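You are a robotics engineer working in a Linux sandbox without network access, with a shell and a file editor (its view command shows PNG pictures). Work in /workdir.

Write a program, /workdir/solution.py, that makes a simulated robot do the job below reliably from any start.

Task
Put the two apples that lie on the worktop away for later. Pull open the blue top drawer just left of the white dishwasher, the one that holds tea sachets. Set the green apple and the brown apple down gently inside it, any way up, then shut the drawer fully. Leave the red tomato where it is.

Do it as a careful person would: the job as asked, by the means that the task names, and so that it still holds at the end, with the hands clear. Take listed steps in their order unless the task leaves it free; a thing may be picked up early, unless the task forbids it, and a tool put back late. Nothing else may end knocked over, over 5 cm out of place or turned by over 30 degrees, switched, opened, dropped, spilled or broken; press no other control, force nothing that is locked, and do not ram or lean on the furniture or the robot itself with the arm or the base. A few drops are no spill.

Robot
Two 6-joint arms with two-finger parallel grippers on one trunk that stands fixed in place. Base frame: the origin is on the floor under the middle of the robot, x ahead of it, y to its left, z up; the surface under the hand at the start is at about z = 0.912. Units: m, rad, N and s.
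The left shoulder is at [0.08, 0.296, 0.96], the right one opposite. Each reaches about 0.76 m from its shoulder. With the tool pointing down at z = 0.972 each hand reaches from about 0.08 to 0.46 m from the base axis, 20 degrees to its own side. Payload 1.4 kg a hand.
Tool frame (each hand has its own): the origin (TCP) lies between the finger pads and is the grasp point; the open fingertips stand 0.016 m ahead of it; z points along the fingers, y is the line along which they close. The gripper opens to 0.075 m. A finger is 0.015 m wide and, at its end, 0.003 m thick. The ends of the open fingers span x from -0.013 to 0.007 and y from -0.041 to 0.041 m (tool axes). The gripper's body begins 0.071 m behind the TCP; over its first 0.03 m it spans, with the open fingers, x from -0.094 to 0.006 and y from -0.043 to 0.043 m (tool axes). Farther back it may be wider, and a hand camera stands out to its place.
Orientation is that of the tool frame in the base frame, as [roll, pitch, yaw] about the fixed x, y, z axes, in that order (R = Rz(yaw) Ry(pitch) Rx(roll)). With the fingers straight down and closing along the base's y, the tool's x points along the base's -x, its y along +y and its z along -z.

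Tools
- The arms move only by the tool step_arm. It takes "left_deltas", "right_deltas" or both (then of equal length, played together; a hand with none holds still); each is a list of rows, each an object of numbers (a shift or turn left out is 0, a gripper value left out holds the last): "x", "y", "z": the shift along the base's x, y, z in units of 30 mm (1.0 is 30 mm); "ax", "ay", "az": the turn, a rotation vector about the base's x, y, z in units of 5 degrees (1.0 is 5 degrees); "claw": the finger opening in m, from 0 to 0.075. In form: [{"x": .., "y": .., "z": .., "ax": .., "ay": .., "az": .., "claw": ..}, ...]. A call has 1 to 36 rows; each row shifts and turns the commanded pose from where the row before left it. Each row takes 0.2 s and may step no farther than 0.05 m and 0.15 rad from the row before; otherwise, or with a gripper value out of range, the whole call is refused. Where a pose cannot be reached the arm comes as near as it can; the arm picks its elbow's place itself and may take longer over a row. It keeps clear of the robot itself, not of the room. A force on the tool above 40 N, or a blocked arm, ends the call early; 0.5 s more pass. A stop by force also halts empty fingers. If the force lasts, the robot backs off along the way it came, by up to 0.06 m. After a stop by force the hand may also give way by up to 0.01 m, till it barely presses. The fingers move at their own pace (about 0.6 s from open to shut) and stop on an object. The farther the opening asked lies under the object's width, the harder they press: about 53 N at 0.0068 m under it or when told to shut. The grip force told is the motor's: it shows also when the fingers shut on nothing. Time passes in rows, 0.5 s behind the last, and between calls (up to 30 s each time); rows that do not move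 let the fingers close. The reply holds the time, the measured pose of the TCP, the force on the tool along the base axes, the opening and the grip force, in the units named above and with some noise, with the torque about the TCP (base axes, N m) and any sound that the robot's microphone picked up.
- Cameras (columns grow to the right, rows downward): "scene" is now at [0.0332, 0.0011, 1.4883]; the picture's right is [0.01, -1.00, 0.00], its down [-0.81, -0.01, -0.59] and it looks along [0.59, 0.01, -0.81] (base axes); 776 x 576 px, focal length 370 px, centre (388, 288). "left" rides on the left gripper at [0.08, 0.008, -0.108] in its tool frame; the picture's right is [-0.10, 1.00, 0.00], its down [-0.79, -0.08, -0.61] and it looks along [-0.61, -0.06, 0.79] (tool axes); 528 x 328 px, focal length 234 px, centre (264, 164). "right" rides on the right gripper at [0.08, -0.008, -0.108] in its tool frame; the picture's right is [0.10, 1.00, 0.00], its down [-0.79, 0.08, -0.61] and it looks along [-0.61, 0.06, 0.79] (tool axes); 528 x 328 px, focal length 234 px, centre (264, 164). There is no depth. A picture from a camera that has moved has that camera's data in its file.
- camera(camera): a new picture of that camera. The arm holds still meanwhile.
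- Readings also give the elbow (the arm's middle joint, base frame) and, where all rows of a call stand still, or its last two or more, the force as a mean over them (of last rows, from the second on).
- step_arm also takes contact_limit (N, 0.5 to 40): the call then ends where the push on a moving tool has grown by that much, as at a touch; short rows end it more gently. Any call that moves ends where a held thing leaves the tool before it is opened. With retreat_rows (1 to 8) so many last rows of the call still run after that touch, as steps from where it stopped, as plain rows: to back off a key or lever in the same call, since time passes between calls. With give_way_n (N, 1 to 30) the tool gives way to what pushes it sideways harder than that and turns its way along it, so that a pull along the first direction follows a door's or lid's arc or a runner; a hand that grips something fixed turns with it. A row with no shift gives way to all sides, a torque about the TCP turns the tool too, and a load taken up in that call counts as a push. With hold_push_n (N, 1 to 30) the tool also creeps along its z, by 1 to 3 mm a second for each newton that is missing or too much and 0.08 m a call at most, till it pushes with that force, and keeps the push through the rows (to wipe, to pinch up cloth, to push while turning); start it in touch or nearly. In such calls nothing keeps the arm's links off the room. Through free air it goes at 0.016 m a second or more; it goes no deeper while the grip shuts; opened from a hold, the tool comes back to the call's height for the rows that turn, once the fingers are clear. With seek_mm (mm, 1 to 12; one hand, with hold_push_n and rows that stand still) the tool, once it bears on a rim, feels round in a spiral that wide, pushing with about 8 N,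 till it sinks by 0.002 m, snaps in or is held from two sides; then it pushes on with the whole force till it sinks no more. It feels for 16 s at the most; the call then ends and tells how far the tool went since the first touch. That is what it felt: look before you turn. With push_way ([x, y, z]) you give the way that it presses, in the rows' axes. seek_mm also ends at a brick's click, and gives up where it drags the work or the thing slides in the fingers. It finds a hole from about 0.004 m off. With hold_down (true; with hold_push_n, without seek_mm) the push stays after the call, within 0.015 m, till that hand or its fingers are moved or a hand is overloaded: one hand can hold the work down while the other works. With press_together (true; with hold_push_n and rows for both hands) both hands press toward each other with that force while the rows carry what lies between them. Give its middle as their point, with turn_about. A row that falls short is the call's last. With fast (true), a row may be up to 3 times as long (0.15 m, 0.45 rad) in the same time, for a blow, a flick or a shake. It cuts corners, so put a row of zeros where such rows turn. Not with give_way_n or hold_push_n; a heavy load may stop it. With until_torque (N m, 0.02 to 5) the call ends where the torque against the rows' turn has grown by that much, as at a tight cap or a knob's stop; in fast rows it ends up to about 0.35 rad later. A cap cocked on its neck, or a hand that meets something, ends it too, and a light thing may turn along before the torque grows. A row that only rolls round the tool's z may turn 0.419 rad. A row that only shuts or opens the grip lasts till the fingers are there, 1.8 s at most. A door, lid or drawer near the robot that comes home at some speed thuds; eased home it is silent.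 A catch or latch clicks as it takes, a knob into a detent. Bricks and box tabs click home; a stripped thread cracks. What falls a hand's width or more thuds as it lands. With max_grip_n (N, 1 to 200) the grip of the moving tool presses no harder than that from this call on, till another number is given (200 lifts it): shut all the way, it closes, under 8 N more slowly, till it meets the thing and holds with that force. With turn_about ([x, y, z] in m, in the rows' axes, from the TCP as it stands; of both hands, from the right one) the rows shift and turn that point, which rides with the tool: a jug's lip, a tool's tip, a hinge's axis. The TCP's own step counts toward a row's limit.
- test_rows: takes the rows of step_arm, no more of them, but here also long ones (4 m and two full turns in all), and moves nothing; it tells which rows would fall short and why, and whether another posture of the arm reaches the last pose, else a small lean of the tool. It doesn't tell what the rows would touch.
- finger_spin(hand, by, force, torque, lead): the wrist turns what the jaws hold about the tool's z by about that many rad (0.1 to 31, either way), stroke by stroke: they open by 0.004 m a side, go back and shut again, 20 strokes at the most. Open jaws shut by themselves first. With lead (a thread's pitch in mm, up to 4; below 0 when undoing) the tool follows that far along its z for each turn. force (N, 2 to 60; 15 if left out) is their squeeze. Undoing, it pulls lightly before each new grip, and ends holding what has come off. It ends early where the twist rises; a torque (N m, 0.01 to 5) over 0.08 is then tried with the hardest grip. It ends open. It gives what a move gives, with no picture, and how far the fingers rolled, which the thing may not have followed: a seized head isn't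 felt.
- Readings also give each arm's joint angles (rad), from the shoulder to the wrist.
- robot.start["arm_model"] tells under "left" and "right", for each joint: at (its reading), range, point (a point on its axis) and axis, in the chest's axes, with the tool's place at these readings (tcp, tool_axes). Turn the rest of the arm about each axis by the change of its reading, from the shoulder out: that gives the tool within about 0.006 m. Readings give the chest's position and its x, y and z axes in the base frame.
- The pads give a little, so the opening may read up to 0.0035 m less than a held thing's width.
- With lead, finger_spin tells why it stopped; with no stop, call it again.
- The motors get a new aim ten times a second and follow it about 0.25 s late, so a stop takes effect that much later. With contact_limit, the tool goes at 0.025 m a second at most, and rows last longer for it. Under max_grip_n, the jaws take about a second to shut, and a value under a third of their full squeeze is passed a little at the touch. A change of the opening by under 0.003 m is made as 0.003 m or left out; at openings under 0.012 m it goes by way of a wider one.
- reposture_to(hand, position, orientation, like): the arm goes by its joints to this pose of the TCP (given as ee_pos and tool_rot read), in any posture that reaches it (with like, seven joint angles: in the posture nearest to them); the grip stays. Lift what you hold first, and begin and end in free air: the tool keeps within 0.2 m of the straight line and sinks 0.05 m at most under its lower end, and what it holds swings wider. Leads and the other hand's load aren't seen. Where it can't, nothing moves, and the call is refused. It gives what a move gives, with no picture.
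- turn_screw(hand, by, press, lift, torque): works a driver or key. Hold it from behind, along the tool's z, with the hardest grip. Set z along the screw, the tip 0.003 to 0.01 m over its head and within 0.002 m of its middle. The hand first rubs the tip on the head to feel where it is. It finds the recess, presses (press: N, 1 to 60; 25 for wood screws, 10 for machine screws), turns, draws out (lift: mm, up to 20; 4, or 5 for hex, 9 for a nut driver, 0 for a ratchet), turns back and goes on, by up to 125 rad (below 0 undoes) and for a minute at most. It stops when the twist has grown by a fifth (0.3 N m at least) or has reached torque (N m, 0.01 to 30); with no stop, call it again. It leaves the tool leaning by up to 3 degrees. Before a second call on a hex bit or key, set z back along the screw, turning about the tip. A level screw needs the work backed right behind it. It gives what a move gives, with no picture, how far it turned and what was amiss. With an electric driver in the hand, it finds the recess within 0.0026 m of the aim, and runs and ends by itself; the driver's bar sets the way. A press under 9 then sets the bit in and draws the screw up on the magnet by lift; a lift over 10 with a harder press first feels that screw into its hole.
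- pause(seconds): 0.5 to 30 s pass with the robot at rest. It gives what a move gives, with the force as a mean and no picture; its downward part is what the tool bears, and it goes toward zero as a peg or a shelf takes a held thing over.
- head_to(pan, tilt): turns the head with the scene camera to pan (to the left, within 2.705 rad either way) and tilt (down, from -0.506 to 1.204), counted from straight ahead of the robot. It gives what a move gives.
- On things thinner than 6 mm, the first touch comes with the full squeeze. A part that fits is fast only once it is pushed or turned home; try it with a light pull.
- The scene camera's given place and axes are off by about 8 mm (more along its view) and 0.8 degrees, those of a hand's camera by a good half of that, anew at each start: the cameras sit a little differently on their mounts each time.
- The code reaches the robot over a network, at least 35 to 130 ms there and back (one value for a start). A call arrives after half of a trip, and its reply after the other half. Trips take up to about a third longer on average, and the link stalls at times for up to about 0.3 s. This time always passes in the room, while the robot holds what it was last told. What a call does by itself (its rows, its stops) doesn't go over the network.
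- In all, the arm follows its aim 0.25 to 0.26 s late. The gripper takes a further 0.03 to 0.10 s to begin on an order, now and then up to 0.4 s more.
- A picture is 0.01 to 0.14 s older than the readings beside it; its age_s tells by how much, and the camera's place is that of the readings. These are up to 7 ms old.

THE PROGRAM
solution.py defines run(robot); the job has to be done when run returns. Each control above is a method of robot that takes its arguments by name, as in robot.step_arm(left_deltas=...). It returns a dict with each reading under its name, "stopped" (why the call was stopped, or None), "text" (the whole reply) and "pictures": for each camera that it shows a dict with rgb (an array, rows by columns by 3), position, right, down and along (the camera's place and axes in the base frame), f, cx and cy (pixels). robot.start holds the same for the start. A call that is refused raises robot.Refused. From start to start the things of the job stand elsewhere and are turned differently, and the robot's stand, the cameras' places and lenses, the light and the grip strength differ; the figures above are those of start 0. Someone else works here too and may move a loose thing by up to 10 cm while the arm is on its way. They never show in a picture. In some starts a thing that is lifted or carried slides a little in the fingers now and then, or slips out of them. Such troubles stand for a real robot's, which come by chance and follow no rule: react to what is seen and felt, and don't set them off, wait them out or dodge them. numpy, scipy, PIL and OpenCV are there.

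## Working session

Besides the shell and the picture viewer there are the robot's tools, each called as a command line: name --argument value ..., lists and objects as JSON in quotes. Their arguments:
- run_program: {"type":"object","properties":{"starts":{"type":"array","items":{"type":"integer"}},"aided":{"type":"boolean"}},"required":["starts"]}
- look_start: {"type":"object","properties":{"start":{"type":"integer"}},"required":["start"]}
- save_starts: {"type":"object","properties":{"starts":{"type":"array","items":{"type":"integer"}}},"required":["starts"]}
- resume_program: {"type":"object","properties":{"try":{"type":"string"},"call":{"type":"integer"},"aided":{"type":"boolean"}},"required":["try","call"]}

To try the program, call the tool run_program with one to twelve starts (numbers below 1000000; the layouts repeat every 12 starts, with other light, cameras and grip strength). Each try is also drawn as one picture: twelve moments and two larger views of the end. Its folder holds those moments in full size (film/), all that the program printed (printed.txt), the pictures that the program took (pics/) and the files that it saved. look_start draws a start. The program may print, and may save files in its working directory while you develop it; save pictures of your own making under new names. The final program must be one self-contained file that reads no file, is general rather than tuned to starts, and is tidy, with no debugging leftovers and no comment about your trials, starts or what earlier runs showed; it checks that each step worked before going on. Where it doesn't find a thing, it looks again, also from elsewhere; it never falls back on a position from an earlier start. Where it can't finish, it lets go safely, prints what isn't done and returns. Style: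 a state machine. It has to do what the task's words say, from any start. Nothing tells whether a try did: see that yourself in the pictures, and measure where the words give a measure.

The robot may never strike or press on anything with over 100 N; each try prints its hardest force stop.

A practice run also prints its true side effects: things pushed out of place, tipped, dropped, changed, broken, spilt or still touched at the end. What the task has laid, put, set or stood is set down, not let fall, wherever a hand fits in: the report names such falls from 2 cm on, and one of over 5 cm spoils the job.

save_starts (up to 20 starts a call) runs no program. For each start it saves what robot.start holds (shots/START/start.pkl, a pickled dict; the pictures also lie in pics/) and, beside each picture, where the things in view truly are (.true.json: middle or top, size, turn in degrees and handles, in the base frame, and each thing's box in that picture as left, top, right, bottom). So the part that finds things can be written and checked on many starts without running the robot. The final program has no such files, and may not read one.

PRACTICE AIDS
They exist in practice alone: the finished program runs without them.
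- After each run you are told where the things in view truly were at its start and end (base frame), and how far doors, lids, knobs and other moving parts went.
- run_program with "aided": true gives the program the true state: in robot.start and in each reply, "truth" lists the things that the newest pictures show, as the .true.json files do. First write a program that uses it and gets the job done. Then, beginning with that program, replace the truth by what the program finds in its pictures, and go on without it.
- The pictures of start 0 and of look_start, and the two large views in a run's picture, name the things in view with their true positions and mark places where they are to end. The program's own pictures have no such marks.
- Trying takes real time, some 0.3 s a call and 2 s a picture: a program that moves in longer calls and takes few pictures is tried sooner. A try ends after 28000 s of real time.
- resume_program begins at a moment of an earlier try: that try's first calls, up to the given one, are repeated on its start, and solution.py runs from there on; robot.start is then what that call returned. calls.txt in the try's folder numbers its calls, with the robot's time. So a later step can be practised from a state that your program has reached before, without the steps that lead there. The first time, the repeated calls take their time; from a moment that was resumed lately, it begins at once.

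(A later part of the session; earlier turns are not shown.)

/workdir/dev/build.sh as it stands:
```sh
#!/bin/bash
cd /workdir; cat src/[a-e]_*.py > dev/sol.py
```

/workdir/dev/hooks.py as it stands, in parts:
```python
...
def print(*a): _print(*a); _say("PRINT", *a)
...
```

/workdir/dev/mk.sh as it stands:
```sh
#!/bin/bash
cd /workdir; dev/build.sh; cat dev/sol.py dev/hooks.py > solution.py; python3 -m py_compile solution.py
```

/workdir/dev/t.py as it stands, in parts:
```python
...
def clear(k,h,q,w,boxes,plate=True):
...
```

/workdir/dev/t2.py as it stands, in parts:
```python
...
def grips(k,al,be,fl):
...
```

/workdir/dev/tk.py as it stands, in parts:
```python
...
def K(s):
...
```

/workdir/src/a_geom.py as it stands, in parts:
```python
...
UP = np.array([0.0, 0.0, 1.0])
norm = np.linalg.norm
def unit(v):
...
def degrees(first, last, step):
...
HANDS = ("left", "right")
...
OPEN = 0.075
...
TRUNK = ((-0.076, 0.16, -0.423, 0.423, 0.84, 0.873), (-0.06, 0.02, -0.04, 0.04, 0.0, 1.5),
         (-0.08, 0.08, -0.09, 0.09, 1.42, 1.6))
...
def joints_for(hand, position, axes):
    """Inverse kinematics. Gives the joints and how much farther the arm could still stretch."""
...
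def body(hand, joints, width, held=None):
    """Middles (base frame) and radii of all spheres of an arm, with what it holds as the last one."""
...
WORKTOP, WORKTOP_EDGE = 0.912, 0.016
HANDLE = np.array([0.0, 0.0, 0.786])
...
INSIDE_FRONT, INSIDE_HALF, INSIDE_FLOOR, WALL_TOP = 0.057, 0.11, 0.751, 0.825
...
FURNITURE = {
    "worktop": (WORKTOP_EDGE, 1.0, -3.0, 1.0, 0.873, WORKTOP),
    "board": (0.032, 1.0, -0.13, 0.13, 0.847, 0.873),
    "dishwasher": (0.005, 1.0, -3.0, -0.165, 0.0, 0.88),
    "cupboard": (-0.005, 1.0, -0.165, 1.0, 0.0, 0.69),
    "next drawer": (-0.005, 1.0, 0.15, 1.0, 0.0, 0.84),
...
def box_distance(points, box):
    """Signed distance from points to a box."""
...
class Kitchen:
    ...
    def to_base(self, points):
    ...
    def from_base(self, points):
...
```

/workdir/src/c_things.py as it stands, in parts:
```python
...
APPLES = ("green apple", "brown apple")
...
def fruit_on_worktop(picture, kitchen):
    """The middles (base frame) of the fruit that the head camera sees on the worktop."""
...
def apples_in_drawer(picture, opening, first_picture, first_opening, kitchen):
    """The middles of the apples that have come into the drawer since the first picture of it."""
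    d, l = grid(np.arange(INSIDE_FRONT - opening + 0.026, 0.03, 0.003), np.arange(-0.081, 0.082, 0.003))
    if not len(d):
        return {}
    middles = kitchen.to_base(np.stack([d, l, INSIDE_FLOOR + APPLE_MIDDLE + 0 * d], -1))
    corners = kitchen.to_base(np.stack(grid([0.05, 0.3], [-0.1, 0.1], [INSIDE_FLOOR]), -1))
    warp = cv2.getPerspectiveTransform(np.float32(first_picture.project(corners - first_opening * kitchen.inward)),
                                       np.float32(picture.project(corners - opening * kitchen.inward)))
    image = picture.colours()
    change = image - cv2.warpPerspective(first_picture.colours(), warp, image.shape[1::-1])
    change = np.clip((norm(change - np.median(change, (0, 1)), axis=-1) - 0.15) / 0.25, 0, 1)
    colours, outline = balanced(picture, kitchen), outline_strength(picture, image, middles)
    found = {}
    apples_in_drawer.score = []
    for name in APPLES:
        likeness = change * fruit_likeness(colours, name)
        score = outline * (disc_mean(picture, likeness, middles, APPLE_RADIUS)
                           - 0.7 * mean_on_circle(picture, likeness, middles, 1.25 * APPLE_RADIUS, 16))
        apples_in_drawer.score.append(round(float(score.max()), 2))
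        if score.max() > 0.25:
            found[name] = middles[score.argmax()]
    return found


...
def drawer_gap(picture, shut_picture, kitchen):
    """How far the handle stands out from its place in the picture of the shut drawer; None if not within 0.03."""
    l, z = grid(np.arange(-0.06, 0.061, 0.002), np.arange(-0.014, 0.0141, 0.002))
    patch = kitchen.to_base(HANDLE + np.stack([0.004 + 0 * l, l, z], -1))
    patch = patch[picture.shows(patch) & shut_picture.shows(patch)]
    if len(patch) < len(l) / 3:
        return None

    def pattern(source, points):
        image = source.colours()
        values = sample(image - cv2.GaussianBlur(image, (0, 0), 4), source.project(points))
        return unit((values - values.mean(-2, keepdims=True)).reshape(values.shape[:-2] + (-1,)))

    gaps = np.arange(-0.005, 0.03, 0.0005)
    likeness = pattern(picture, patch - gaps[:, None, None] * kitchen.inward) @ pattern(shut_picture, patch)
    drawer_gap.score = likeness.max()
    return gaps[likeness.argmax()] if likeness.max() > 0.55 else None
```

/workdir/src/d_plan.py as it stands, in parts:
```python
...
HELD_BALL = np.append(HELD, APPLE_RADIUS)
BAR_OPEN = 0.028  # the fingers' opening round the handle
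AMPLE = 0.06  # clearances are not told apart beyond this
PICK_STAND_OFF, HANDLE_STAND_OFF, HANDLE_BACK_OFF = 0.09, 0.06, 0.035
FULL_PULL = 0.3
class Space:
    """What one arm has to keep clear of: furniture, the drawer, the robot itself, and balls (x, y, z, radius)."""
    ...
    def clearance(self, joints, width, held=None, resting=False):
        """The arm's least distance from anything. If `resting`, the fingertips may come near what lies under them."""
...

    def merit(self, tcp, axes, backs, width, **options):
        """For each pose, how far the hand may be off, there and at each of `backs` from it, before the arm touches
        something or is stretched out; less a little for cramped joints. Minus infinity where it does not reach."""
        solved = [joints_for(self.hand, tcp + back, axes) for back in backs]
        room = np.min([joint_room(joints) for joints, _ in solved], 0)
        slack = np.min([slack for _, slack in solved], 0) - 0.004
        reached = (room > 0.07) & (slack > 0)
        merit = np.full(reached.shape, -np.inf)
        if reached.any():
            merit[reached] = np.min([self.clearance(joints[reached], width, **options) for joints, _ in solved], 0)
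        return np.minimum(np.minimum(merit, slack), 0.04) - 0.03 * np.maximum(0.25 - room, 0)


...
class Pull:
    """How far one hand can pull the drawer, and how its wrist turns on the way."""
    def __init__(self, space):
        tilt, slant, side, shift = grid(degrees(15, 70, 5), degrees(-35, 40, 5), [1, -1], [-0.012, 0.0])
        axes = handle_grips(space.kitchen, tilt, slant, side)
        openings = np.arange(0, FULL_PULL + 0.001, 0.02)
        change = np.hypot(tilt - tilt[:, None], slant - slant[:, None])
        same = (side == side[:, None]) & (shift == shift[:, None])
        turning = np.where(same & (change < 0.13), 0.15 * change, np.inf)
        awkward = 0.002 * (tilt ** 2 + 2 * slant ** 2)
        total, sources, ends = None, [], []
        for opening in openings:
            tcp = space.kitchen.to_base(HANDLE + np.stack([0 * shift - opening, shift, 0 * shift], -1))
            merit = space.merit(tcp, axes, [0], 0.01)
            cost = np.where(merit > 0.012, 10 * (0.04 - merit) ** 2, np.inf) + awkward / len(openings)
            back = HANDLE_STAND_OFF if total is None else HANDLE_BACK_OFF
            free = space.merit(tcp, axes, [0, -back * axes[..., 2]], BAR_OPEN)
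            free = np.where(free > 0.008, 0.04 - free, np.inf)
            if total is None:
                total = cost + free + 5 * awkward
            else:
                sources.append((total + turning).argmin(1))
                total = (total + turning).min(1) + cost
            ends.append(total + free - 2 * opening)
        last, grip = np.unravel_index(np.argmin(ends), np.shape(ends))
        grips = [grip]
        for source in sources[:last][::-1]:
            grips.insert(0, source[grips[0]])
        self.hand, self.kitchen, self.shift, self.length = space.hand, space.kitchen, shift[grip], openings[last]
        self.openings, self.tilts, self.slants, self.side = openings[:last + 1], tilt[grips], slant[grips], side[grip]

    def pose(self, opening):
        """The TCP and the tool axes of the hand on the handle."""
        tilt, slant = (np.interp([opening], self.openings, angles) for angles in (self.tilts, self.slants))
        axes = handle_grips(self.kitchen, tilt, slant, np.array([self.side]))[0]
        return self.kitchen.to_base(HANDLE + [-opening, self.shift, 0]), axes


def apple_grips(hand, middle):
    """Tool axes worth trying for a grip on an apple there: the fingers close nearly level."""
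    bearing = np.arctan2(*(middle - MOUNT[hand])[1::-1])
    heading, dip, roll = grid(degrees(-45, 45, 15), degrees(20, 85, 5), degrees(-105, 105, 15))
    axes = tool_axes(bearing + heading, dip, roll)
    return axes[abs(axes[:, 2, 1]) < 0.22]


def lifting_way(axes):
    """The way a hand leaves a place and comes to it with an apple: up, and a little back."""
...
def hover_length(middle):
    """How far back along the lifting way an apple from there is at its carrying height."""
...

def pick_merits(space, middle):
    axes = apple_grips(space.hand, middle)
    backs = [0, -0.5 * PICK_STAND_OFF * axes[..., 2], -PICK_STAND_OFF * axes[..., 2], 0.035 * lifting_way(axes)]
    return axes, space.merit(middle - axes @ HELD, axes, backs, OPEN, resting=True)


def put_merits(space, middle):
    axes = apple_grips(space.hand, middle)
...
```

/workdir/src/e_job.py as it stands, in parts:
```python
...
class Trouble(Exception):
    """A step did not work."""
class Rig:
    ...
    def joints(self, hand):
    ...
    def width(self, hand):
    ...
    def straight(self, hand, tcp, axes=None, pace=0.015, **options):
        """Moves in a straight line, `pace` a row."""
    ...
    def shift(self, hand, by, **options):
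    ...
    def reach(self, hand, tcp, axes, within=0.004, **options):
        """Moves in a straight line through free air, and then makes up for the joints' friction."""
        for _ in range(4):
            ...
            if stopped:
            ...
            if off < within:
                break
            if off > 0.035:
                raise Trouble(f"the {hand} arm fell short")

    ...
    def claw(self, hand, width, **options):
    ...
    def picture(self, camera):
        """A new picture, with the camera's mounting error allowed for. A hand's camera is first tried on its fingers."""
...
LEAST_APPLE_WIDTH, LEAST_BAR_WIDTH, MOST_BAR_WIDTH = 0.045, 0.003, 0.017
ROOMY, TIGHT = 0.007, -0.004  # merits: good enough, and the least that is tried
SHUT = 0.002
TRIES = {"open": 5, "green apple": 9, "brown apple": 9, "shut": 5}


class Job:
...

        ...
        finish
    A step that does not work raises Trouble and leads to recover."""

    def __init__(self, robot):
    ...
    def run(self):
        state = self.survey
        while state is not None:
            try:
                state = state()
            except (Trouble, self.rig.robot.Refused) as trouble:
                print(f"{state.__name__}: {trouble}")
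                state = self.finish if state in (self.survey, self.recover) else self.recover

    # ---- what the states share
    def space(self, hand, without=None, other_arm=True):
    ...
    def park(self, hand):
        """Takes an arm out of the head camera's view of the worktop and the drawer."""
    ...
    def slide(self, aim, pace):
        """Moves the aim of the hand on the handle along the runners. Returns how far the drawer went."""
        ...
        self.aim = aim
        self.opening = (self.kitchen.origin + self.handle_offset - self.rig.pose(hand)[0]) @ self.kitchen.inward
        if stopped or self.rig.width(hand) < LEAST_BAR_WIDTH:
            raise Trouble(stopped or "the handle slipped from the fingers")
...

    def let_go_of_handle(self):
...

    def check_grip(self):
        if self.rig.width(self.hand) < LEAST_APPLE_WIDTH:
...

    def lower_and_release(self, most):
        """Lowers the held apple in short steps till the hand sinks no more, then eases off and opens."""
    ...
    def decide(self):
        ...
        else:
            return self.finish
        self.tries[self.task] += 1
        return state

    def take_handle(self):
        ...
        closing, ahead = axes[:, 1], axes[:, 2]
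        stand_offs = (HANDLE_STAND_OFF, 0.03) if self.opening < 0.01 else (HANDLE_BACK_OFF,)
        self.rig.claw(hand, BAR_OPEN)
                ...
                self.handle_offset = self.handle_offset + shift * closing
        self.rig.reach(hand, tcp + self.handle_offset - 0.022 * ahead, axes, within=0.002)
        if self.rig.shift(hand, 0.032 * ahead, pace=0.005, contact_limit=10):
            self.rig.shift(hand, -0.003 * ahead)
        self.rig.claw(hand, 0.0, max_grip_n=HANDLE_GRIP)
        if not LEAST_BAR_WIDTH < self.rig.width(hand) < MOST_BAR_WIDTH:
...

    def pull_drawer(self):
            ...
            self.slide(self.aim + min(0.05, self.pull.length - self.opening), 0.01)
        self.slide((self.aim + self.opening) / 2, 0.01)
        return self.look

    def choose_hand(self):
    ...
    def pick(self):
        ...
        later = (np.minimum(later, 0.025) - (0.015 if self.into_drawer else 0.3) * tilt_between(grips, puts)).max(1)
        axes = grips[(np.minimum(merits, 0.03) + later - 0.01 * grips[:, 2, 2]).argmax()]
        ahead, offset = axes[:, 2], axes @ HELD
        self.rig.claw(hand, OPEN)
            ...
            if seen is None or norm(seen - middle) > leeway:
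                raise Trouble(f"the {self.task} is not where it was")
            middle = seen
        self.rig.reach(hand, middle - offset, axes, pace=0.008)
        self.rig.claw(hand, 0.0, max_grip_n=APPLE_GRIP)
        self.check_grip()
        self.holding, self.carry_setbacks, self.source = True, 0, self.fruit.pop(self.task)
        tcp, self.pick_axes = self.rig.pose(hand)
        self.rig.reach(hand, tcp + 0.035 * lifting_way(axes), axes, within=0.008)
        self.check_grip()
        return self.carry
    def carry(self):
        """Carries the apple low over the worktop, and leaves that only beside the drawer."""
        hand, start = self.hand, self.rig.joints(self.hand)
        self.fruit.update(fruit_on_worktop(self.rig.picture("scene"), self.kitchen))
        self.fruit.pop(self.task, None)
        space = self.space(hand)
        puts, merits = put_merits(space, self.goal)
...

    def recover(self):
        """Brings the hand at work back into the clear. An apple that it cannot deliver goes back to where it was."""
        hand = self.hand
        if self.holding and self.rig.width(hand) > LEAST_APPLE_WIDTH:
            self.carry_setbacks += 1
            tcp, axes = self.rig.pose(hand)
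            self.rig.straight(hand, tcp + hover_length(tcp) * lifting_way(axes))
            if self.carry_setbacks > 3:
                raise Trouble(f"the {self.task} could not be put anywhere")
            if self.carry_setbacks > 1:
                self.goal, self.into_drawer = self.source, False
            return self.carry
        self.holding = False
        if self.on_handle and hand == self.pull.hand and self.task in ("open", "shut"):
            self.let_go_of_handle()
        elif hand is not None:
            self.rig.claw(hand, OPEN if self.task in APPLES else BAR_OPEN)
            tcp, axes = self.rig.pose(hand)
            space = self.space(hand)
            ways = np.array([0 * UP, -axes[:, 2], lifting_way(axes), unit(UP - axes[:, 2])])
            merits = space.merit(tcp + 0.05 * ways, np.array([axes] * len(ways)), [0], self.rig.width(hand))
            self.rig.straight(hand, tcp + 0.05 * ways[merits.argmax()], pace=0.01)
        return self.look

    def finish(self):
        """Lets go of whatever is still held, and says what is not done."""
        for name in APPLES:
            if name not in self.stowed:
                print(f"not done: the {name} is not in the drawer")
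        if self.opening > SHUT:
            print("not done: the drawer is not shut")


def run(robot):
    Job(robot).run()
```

```bash
cd /workdir; python3 - <<'E'
def sub(p,*pairs):
    s=open(p).read()
    for a,b in pairs:
        assert s.count(a)==1,(p,a,s.count(a))
        s=s.replace(a,b)
    open(p,'w').write(s)
sub('src/c_things.py',("if score.max() > 0.25:\n            found[name]","if score.max() > 0.55:\n            found[name]"),
 ("likeness.max() > 0.55 else None","likeness.max() > 0.62 else None"))
sub('src/d_plan.py',
 ("BAR_OPEN = 0.028  # the fingers' opening round the handle\n","BAR_OPEN = 0.028  # the fingers' opening round the handle\nBAR_DEPTH = 0.006  # how far behind the TCP the handle is held\n"),
 ("def merit(self, tcp, axes, backs, width, **options):","def merit(self, tcp, axes, backs, width, spare=0.004, **options):"),
 ("in solved], 0) - 0.004\n        reached = (room > 0.07) & (slack > 0)","in solved], 0)\n        reached = (room > 0.07) & (slack > 0.004)"),
 ("np.minimum(np.minimum(merit, slack), 0.04)","np.minimum(np.minimum(merit, slack - spare), 0.04)"),
 ("""        something or is stretched out; less a little for cramped joints. Minus infinity where it does not reach.\"\"\"""",
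  """        something or has less than `spare` left to stretch.

        Cramped joints count a little against a pose; out of reach it has minus infinity.\"\"\""""),
 ("shift, 0 * shift], -1))\n","shift, 0 * shift], -1))\n            tcp = tcp + BAR_DEPTH * axes[..., 2]\n"),
 ("return self.kitchen.to_base(HANDLE + [-opening, self.shift, 0]), axes","return self.kitchen.to_base(HANDLE + [-opening, self.shift, 0]) + BAR_DEPTH * axes[:, 2], axes"),
 ("degrees(20, 85, 5)","degrees(10, 85, 5)"),
 ('''def pick_merits(space, middle):
    axes = apple_grips(space.hand, middle)
''','''def pick_merits(space, middle, axes=None):
    axes = apple_grips(space.hand, middle) if axes is None else axes
'''),
 ("axes, backs, OPEN, resting=True)\n\n\ndef put","axes, backs, OPEN, spare=0.012, resting=True)\n\n\ndef put"),
 ("PICK_STAND_OFF, HANDLE_STAND_OFF, HANDLE_BACK_OFF = 0.09, 0.06, 0.035","PICK_STAND_OFF, HANDLE_STAND_OFF, HANDLE_BACK_OFF = 0.09, 0.065, 0.04"),
)
sub('src/e_job.py',
 ('''TRIES = {"open": 5, "green apple": 9, "brown apple": 9, "shut": 5}\n''','''TRIES = {"open": 5, "green apple": 9, "brown apple": 9, "shut": 5}\nMOST_SETBACKS = 30\n'''),
 ('''        finish
    A step that does not work raises Trouble and leads to recover."""''','''        clear_away -> report
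    A step that does not work leads to recover, and from there back to look or carry."""'''),
 ('''        state = self.survey
        while state is not None:
            try:
                state = state()
            except (Trouble, self.rig.robot.Refused) as trouble:
                print(f"{state.__name__}: {trouble}")
                state = self.finish if state in (self.survey, self.recover) else self.recover
''','''        state, setbacks = self.survey, 0
        while state is not None:
            try:
                state = state()
            except (Trouble, self.rig.robot.Refused, ValueError, cv2.error) as trouble:
                print(f"{state.__name__}: {trouble}")
                setbacks += 1
                if state in (self.survey, self.clear_away):
                    state = self.report
                else:
                    state = self.recover if setbacks < MOST_SETBACKS else self.clear_away
'''),
 ('''        self.opening = (self.kitchen.origin + self.handle_offset - self.rig.pose(hand)[0]) @ self.kitchen.inward
''','''        self.opening += (self.pull.pose(before)[0] + self.handle_offset - self.rig.pose(hand)[0]) @ self.kitchen.inward
'''),
 ('''        else:
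            return self.finish
''','''        else:
            return self.clear_away
'''),
 ("(HANDLE_STAND_OFF, 0.03) if","(HANDLE_STAND_OFF, 0.035) if"),
 ('''        self.rig.reach(hand, tcp + self.handle_offset - 0.022 * ahead, axes, within=0.002)
        if self.rig.shift(hand, 0.032 * ahead, pace=0.005, contact_limit=10):
            self.rig.shift(hand, -0.003 * ahead)
''','''        self.rig.reach(hand, tcp + self.handle_offset - 0.028 * ahead, axes, within=0.002)
        self.rig.shift(hand, 0.03 * ahead, pace=0.005)
'''),
 ('''                raise Trouble(f"the {self.task} is not where it was")
            middle = seen
''','''                raise Trouble(f"the {self.task} is not where it was")
            middle = seen
            if stand_off == PICK_STAND_OFF:
                self.check_neighbours(axes, merits[best])
'''),
 ('''        axes = grips[(np.minimum(merits, 0.03) + later - 0.01 * grips[:, 2, 2]).argmax()]
''','''        best = (np.minimum(merits, 0.03) + later - 0.01 * grips[:, 2, 2]).argmax()
        axes = grips[best]
'''),
 ('''    def check_grip(self):''','''    def note_other_fruit(self):
        seen = fruit_on_worktop(self.rig.picture("scene"), self.kitchen)
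        self.fruit.update({name: middle for name, middle in seen.items() if name != self.task})

    def check_neighbours(self, axes, planned):
        """Makes sure that no other fruit has come into the way of the planned grip."""
        self.note_other_fruit()
        merit = pick_merits(self.space(self.hand, self.task), self.fruit[self.task], axes[None])[1][0]
        if merit < min(planned - 0.005, ROOMY):
            raise Trouble(f"something now lies too near the {self.task}")

    def check_grip(self):'''),
 ('''        self.fruit.update(fruit_on_worktop(self.rig.picture("scene"), self.kitchen))
        self.fruit.pop(self.task, None)
''','''        self.note_other_fruit()
'''),
 ('''        self.rig.reach(hand, tcp + 0.035 * lifting_way(axes), axes, within=0.008)
''','''        self.rig.reach(hand, tcp + 0.035 * lifting_way(axes), axes, within=0.008, pace=0.01)
'''),
 ("            if off > 0.035:\n","            if off > 0.045:\n"),
 ('''        self.slide((self.aim + self.opening) / 2, 0.01)
        self.let_go_of_handle()
''','''        self.slide(max(self.aim, self.opening - 0.012), 0.01)
        self.let_go_of_handle()
'''),
)
s=open('src/e_job.py').read()
i=s.index("    def recover(self):");j=s.index("def run(robot):")
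s=s[:i]+'''    def recover(self):
        """Brings the hand at work back into the clear. An apple that it cannot deliver goes back to where it was."""
        hand = self.hand
        if hand is None:
            return self.look
        tcp, axes = self.rig.pose(hand)
        self.holding = self.holding and self.rig.width(hand) > LEAST_APPLE_WIDTH
        if self.holding:
            self.carry_setbacks += 1
            if self.carry_setbacks > 5:
                return self.clear_away
            if self.carry_setbacks > 2:
                self.goal, self.into_drawer = self.source, False
            self.rig.straight(hand, tcp + hover_length(tcp) * lifting_way(axes))
            return self.carry
        if self.on_handle and hand == self.pull.hand:
            self.let_go_of_handle()
            return self.look
        by_handle = hand == self.pull.hand and norm(tcp - self.pull.pose(self.opening)[0]) < 0.06
        self.rig.claw(hand, BAR_OPEN if by_handle and self.rig.width(hand) < LEAST_APPLE_WIDTH else OPEN)
        ways = np.array([-axes[:, 2], lifting_way(axes), unit(UP - axes[:, 2]), 0 * UP])
        merits = self.space(hand).merit(tcp + 0.05 * ways, np.array([axes] * len(ways)), [0], self.rig.width(hand))
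        self.rig.straight(hand, tcp + 0.05 * ways[merits.argmax()], pace=0.01)
        return self.look

    def clear_away(self):
        """Lets go of whatever is still held, an apple only where the worktop or the drawer is under it."""
        if self.holding:
            d, l, _ = self.kitchen.from_base(self.rig.pose(self.hand)[0])
            in_drawer = INSIDE_FRONT - self.opening + 0.03 < d < -0.02 and abs(l) < INSIDE_HALF - 0.03
            if not (in_drawer or d > WORKTOP_EDGE + 0.03):
                raise Trouble(f"the {self.task} is kept in the hand, as it would fall from here")
            self.lower_and_release(0.25)
            self.rig.shift(self.hand, 0.07 * UP)
        if self.on_handle:
            self.let_go_of_handle()
        for hand in HANDS:
            self.park(hand)
        return self.report

    def report(self):
        undone = [f"the {name} is not in the drawer" for name in APPLES if name not in self.stowed]
        undone += ["the drawer is not shut"] * bool(self.opening > SHUT)
        print("not done: " + "; ".join(undone) if undone else "done: both apples are in the shut drawer")


'''+s[j:]
open('src/e_job.py','w').write(s)
E
dev/mk.sh; cd dev; python3 t5.py | head -32
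```

```text
1 pull 0.3 0.3 [45. 45. 45. 45. 45. 45. 45. 45. 45. 45. 45. 50. 55. 55. 55. 55.] [30. 30. 30. 30. 30. 30. 30. 30. 30. 30. 30. 35. 40. 40. 40. 40.] 1 -0.012 1.2
  clear [0.013 0.033 0.047 0.06  0.06  0.06  0.06  0.06  0.06  0.06  0.052 0.048 0.05  0.04  0.036 0.036]
   left [-0.03  0.    0.78] 0.027 0.027 dip 45.0 [-0.13 -0.04  0.78] 0.032 70.0 3.9
   right [-0.07 -0.04  0.78] 0.016 0.019 dip 55.0 [-0.17 -0.04  0.78] 0.013 60.0 1.6
   relay [ 0.08  -0.24   0.944] 0.031000010669231415 20.0 2.4
0 pull 0.3 0.08 [40. 40. 40. 40. 40. 40. 40. 40. 40. 40. 40. 45. 50. 50. 50. 50.] [30. 30. 30. 30. 30. 30. 30. 30. 30. 30. 30. 35. 40. 40. 40. 40.] 1 -0.012 0.7
  clear [0.023 0.037 0.05  0.06  0.06  0.06  0.06  0.06  0.06  0.06  0.045 0.042 0.045 0.037 0.036 0.036]
   left [-0.03  0.02  0.78] 0.027 0.027 dip 45.0 [-0.13 -0.04  0.78] 0.03 70.0 2.8
   right [-0.07 -0.04  0.78] 0.012 0.012 dip 50.0 [-0.17 -0.04  0.78] 0.012 50.0 1.1
   relay [ 0.08  -0.3    0.944] 0.031000010669231415 20.0 2.7
6 pull 0.3 0.12 [30. 30. 30. 30. 30. 30. 30. 30. 30. 30. 30. 35. 35. 35. 35. 35.] [35. 35. 35. 35. 35. 35. 35. 35. 35. 35. 35. 40. 40. 40. 40. 40.] 1 -0.012 0.9
  clear [0.022 0.035 0.048 0.06  0.06  0.06  0.06  0.06  0.06  0.056 0.04  0.042 0.036 0.036 0.036 0.036]
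   left [-0.07  0.04  0.78] 0.018 0.018 dip 45.0 [-0.13 -0.04  0.78] 0.019 55.0 2.6
   right [-0.07 -0.04  0.78] 0.008 0.008 dip 45.0 [-0.17 -0.04  0.78] 0.01 50.0 1.4
   relay [ 0.06  -0.27   0.944] 0.026750538498163223 10.0 2.3
2 pull 0.3 0.0 [25. 25. 25. 25. 25. 25. 25. 25. 25. 25. 30. 30. 30. 30. 30. 30.] [30. 30. 30. 30. 30. 30. 30. 30. 30. 30. 35. 40. 40. 40. 40. 40.] 1 -0.012 0.8
  clear [0.022 0.042 0.057 0.06  0.06  0.06  0.06  0.06  0.06  0.045 0.04  0.04  0.036 0.036 0.036 0.036]
   left [-0.07  0.04  0.78] 0.015 0.015 dip 40.0 [-0.13 -0.04  0.78] 0.016 50.0 2.2
   right [-0.15 -0.04  0.78] -0.002 0.0 dip 40.0 [-0.05 -0.06  0.78] -0.002 40.0 0.8
   relay [ 0.06  -0.33   0.944] 0.026750538498163223 10.0 2.0
5 pull 0.2 0.0 [55. 55. 55. 55. 55. 60. 65. 70. 70. 70. 70.] [-15. -15. -15. -15. -15. -15. -15. -20. -20. -20. -20.] -1 0.0 0.5
  clear [0.015 0.034 0.052 0.06  0.059 0.05  0.043 0.043 0.031 0.025 0.021]
   left [-0.09  0.04  0.78] 0.012 0.016 dip 80.0 [-0.05 -0.04  0.78] 0.015 80.0 2.5
   right none
   relay [ 0.11  -0.6    0.944] 0.031000010669231415 40.0 2.8
0 [('l', -0.002), ('r', 0.037), ('l', -inf), ('r', 0.04)]
1 [('l', -inf), ('r', 0.04), ('l', -inf), ('r', 0.04)]
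2 [('l', 0.011), ('r', 0.04), ('l', -inf), ('r', 0.04)]
3 [('l', 0.03), ('r', 0.04), ('l', -inf), ('r', 0.04)]
4 [('l', 0.025), ('r', 0.04), ('l', -inf), ('r', 0.04)]
5 [('l', 0.04), ('r', 0.036), ('l', 0.005), ('r', 0.038)]
6 [('l', -inf), ('r', 0.04)]
```

```bash
cd /workdir; sed -i 's/openings = np.arange(0, FULL_PULL + 0.001, 0.02)/openings = np.arange(0, FULL_PULL + 0.001, 0.01)/; s/(change < 0.13), 0.15 \* change/(change < 0.1), 0.3 * change/; s/np.where(merit > 0.012, 10 \* (0.04 - merit) \*\* 2/np.where(merit > 0.012, 5 * (0.04 - merit) ** 2/' src/d_plan.py; dev/mk.sh; cd dev; python3 t5.py | grep -A3 pull | cut -c1-330
```

```text
1 pull 0.3 0.27 [50. 50. 50. 50. 50. 50. 50. 50. 50. 50. 50. 50. 50. 50. 50. 50. 50. 50. 50. 50. 50. 50. 50. 50. 50. 50. 50. 50. 50. 50. 50.] [35. 35. 35. 35. 35. 35. 35. 35. 35. 35. 35. 35. 35. 35. 35. 35. 35. 35. 35. 35. 35. 35. 35. 35. 35. 35. 35. 35. 35. 35. 35.] -1 -0.012 2.3
  clear [0.015 0.023 0.033 0.042 0.052 0.06  0.06  0.06  0.06  0.06  0.06  0.06  0.06  0.06  0.06  0.059 0.056 0.053 0.05  0.048 0.045 0.042 0.04  0.036 0.029 0.023 0.017 0.013
 0.013 0.013 0.013]
   left [-0.03  0.    0.78] 0.027 0.027 dip 45.0 [-0.13 -0.04  0.78] 0.032 70.0 4.9
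--
0 pull 0.3 0.08 [40. 40. 40. 40. 40. 40. 40. 40. 40. 40. 40. 40. 40. 40. 40. 40. 40. 40. 40. 40. 40. 40. 40. 40. 40. 40. 40. 40. 40. 40. 40.] [35. 35. 35. 35. 35. 35. 35. 35. 35. 35. 35. 35. 35. 35. 35. 35. 35. 35. 35. 35. 35. 35. 35. 35. 35. 35. 35. 35. 35. 35. 35.] 1 -0.012 1.8
  clear [0.018 0.028 0.031 0.037 0.043 0.05  0.058 0.06  0.06  0.06  0.06  0.06  0.06  0.06  0.06  0.06  0.06  0.06  0.06  0.059 0.051 0.043 0.036 0.031 0.026 0.024 0.024 0.024
 0.024 0.024 0.024]
   left [-0.03  0.02  0.78] 0.027 0.027 dip 45.0 [-0.13 -0.04  0.78] 0.03 70.0 3.8
--
6 pull 0.3 0.13 [35. 35. 35. 35. 35. 35. 35. 35. 35. 35. 35. 35. 35. 35. 35. 35. 35. 35. 35. 35. 35. 35. 35. 35. 35. 35. 35. 35. 35. 35. 35.] [35. 35. 35. 35. 35. 35. 35. 35. 35. 35. 35. 35. 35. 35. 35. 35. 35. 35. 35. 35. 35. 35. 35. 35. 35. 35. 35. 35. 35. 35. 35.] -1 -0.012 1.8
  clear [0.021 0.03  0.039 0.048 0.058 0.06  0.06  0.06  0.06  0.06  0.06  0.06  0.06  0.06  0.06  0.06  0.06  0.06  0.06  0.057 0.048 0.04  0.033 0.027 0.022 0.016 0.013 0.013
 0.013 0.013 0.013]
   left [-0.07  0.04  0.78] 0.018 0.018 dip 45.0 [-0.13 -0.04  0.78] 0.019 55.0 2.4
--
2 pull 0.3 0.0 [30. 30. 30. 30. 30. 30. 30. 30. 30. 30. 30. 30. 30. 30. 30. 30. 30. 30. 30. 30. 30. 30. 30. 30. 30. 30. 30. 30. 30. 30. 30.] [35. 35. 35. 35. 35. 35. 35. 35. 35. 35. 35. 35. 35. 35. 35. 35. 35. 35. 35. 35. 35. 35. 35. 35. 35. 35. 35. 35. 35. 35. 35.] -1 -0.012 1.4
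  clear [0.022 0.031 0.041 0.05  0.06  0.06  0.06  0.06  0.06  0.06  0.06  0.06  0.06  0.06  0.06  0.06  0.06  0.06  0.06  0.054 0.046 0.038 0.031 0.025 0.021 0.015 0.013 0.013
 0.013 0.013 0.013]
   left [-0.07  0.04  0.78] 0.015 0.015 dip 40.0 [-0.13 -0.04  0.78] 0.016 50.0 1.9
--
5 pull 0.21 0.0 [55. 55. 55. 55. 55. 55. 55. 55. 55. 55. 55. 60. 65. 70. 70. 70. 70. 70. 70. 70. 70. 70.] [-15. -15. -15. -15. -15. -15. -15. -15. -15. -15. -15. -15. -15. -15. -15. -15. -15. -15. -15. -15. -15. -15.] -1 0.0 1.3
  clear [0.015 0.025 0.034 0.043 0.052 0.059 0.06  0.06  0.059 0.049 0.04  0.041 0.043 0.045 0.037 0.03  0.023 0.019 0.016 0.015 0.015 0.015]
   left [-0.06  0.06  0.78] 0.017 0.017 dip 70.0 [-0.06 -0.04  0.78] 0.019 80.0 3.9
   right none
```

```bash
cd /workdir; sed -i 's/(change < 0.1), 0.3 \* change/(change < 0.1), 0.2 * change/; s/np.where(merit > 0.012, 5 \* (0.04 - merit) \*\* 2/np.where(merit > 0.012, 15 * (0.04 - merit) ** 2/' src/d_plan.py; dev/mk.sh; cd dev; cat > t8.py <<'E'
from tk import *
for s in (1,0,6,2,5):
    k=K(s);p=Pull(Space('left',k,None,[]));sp=Space('left',k,None,[])
    print(s,'pull',p.length,np.degrees(p.tilts[::2]).round(),np.degrees(p.slants[::2]).round(),p.side,p.shift)
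    print('  clear',np.array([sp.clearance(joints_for('left',*p.pose(o))[0],0.01) for o in p.openings[::2]]).round(3))
    for o in (0,p.length):
        m,r=body('left',joints_for('left',*p.pose(o))[0],0.01)
        c={n:box_distance(k.from_base(m),b)-r for n,b in FURNITURE.items()};c['plate']=box_distance(m,TRUNK[0])-r
        print('    ',o,[(n,round(float(c[n].min()),3),int(c[n].argmin())) for n in sorted(c,key=lambda n:c[n].min())[:2]],joints_for('left',*p.pose(o))[0].round(2))
E
python3 t8.py
```

```text
1 pull 0.3 [45. 45. 45. 45. 45. 45. 45. 45. 45. 45. 45. 45. 45. 45. 45. 45.] [35. 35. 35. 35. 35. 35. 35. 35. 35. 35. 35. 40. 40. 40. 40. 40.] -1 -0.012
  clear [0.017 0.035 0.054 0.06  0.06  0.06  0.06  0.06  0.056 0.049 0.044 0.045 0.033 0.022 0.022 0.022]
     0 [('dishwasher', 0.017, 74), ('frame', 0.025, 15)] [-0.54  1.06  1.37 -0.16  0.43 -1.38]
     0.3 [('pantry', 0.022, 48), ('pantry handle', 0.024, 4)] [-0.29  0.54  2.79 -1.15  0.31 -1.21]
0 pull 0.3 [40. 40. 40. 40. 40. 40. 40. 40. 40. 40. 40. 40. 40. 40. 40. 45.] [35. 35. 35. 35. 35. 35. 35. 35. 35. 35. 35. 40. 40. 40. 40. 40.] 1 -0.012
  clear [0.018 0.031 0.043 0.058 0.06  0.06  0.06  0.06  0.06  0.06  0.051 0.046 0.038 0.036 0.036 0.036]
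     0 [('worktop', 0.018, 11), ('frame', 0.02, 48)] [-0.59  1.25  1.18 -0.23  0.46  1.71]
     0.3 [('pantry', 0.036, 74), ('plate', 0.037, 9)] [-0.42  0.77  2.63 -1.2   0.42  1.85]
6 pull 0.3 [35. 35. 35. 35. 35. 35. 35. 35. 35. 35. 35. 35. 35. 35. 35. 35.] [30. 30. 30. 30. 30. 30. 30. 30. 30. 30. 35. 40. 40. 40. 40. 40.] 1 -0.012
  clear [0.023 0.039 0.053 0.06  0.06  0.06  0.06  0.06  0.06  0.056 0.045 0.042 0.036 0.036 0.036 0.036]
     0 [('frame', 0.023, 14), ('board', 0.028, 59)] [-0.59  1.43  0.8  -0.1   0.36  1.69]
     0.3 [('pantry', 0.036, 74), ('plate', 0.059, 9)] [-0.47  0.88  2.47 -1.27  0.43  1.77]
2 pull 0.3 [30. 30. 30. 30. 30. 30. 30. 30. 30. 30. 30. 30. 30. 30. 30. 30.] [25. 25. 25. 25. 25. 25. 25. 25. 25. 25. 35. 40. 40. 40. 40. 40.] 1 -0.012
  clear [0.022 0.042 0.06  0.06  0.06  0.06  0.06  0.06  0.06  0.048 0.04  0.04  0.036 0.036 0.036 0.036]
     0 [('frame', 0.022, 14), ('board', 0.036, 48)] [-0.48  1.45  0.81 -0.21  0.17  1.72]
     0.3 [('pantry', 0.036, 74), ('plate', 0.084, 9)] [-0.31  0.94  2.4  -1.36  0.27  1.81]
5 pull 0.21 [50. 50. 50. 50. 50. 55. 65. 70. 70. 70. 70.] [-20. -20. -20. -20. -20. -20. -20. -20. -20. -20. -20.] -1 0.0
  clear [0.02  0.038 0.049 0.06  0.051 0.043 0.047 0.043 0.031 0.025 0.021]
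     0 [('worktop', 0.02, 11), ('board', 0.024, 57)] [ 0.88  0.75  1.91  0.31 -0.75 -0.63]
     0.21 [('pantry', 0.014, 4), ('plate', 0.025, 74)] [ 1.33  0.58  2.13  0.72 -0.41 -0.12]
```

```bash
cd /workdir; sed -i 's/(change < 0.1), 0.2 \* change/(change < 0.1), 0.3 * change/' src/d_plan.py; dev/mk.sh; cd dev; python3 t8.py | grep -A1 pull; cat > sm.py <<'E'
import sys,glob,re
for d in sorted(glob.glob(f'/workdir/runs/{sys.argv[1]}*'),key=lambda d:(d[:17],int(d.split('start')[-1]))):
    L=open(d+'/log.txt').read().split('\n');print('==',d.split('/')[-1],len(L))
    last=None;prev=''
    for i,l in enumerate(L):
        if l.startswith('PRINT') or 'Traceback' in l: print('  ',i+1,l[6:150])
        m=re.match(r'\d+ (\S+) t\d+ (.) \d+ at \[(.*?)\] cmd .*F \[(.*?)\] w (\S+)',l)
        if m:
            F=[float(x) for x in m[4].split()]
            if sum(x*x for x in F)>24**2 and 'push_drawer' not in l: print('   big F',i+1,l[:140])
            if m[1].startswith('lower_and') and float(m[5])>0.07: print('   released',m[2],m[3],'w',prev)
            if 'max_grip_n\': 200' in l: print('   bar',m[3],m[5])
            prev=m[5]
        if 'look camera' in l:
            t=re.findall(r"\('(\w+)', (\[.*?\])\)",l);t=' '.join(a[0]+b for a,b in t)
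            if t!=last: print('     ',t)
            last=t
E
```

```text
1 pull 0.3 [45. 45. 45. 45. 45. 45. 45. 45. 45. 45. 45. 45. 45. 45. 45. 45.] [35. 35. 35. 35. 35. 35. 35. 35. 35. 35. 35. 40. 40. 40. 40. 40.] -1 -0.012
  clear [0.017 0.035 0.054 0.06  0.06  0.06  0.06  0.06  0.056 0.049 0.044 0.045 0.033 0.022 0.022 0.022]
--
0 pull 0.3 [40. 40. 40. 40. 40. 40. 40. 40. 40. 40. 40. 40. 40. 40. 40. 40.] [35. 35. 35. 35. 35. 35. 35. 35. 35. 35. 35. 35. 35. 35. 35. 35.] 1 -0.012
  clear [0.018 0.031 0.043 0.058 0.06  0.06  0.06  0.06  0.06  0.06  0.051 0.036 0.026 0.024 0.024 0.024]
--
6 pull 0.3 [35. 35. 35. 35. 35. 35. 35. 35. 35. 35. 35. 35. 35. 35. 35. 35.] [30. 30. 30. 30. 30. 30. 30. 30. 30. 30. 35. 40. 40. 40. 40. 40.] 1 -0.012
  clear [0.023 0.039 0.053 0.06  0.06  0.06  0.06  0.06  0.06  0.056 0.045 0.042 0.036 0.036 0.036 0.036]
--
2 pull 0.3 [35. 35. 35. 35. 35. 35. 35. 35. 35. 35. 35. 35. 35. 35. 35. 35.] [35. 35. 35. 35. 35. 35. 35. 35. 35. 35. 35. 40. 40. 40. 40. 40.] -1 -0.012
  clear [0.021 0.039 0.058 0.06  0.06  0.06  0.06  0.06  0.06  0.06  0.048 0.04  0.028 0.022 0.022 0.022]
--
5 pull 0.21 [50. 50. 50. 50. 50. 55. 65. 70. 70. 70. 70.] [-20. -20. -20. -20. -20. -20. -20. -20. -20. -20. -20.] -1 0.0
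  clear [0.02  0.038 0.049 0.06  0.051 0.043 0.047 0.043 0.031 0.025 0.021]
```

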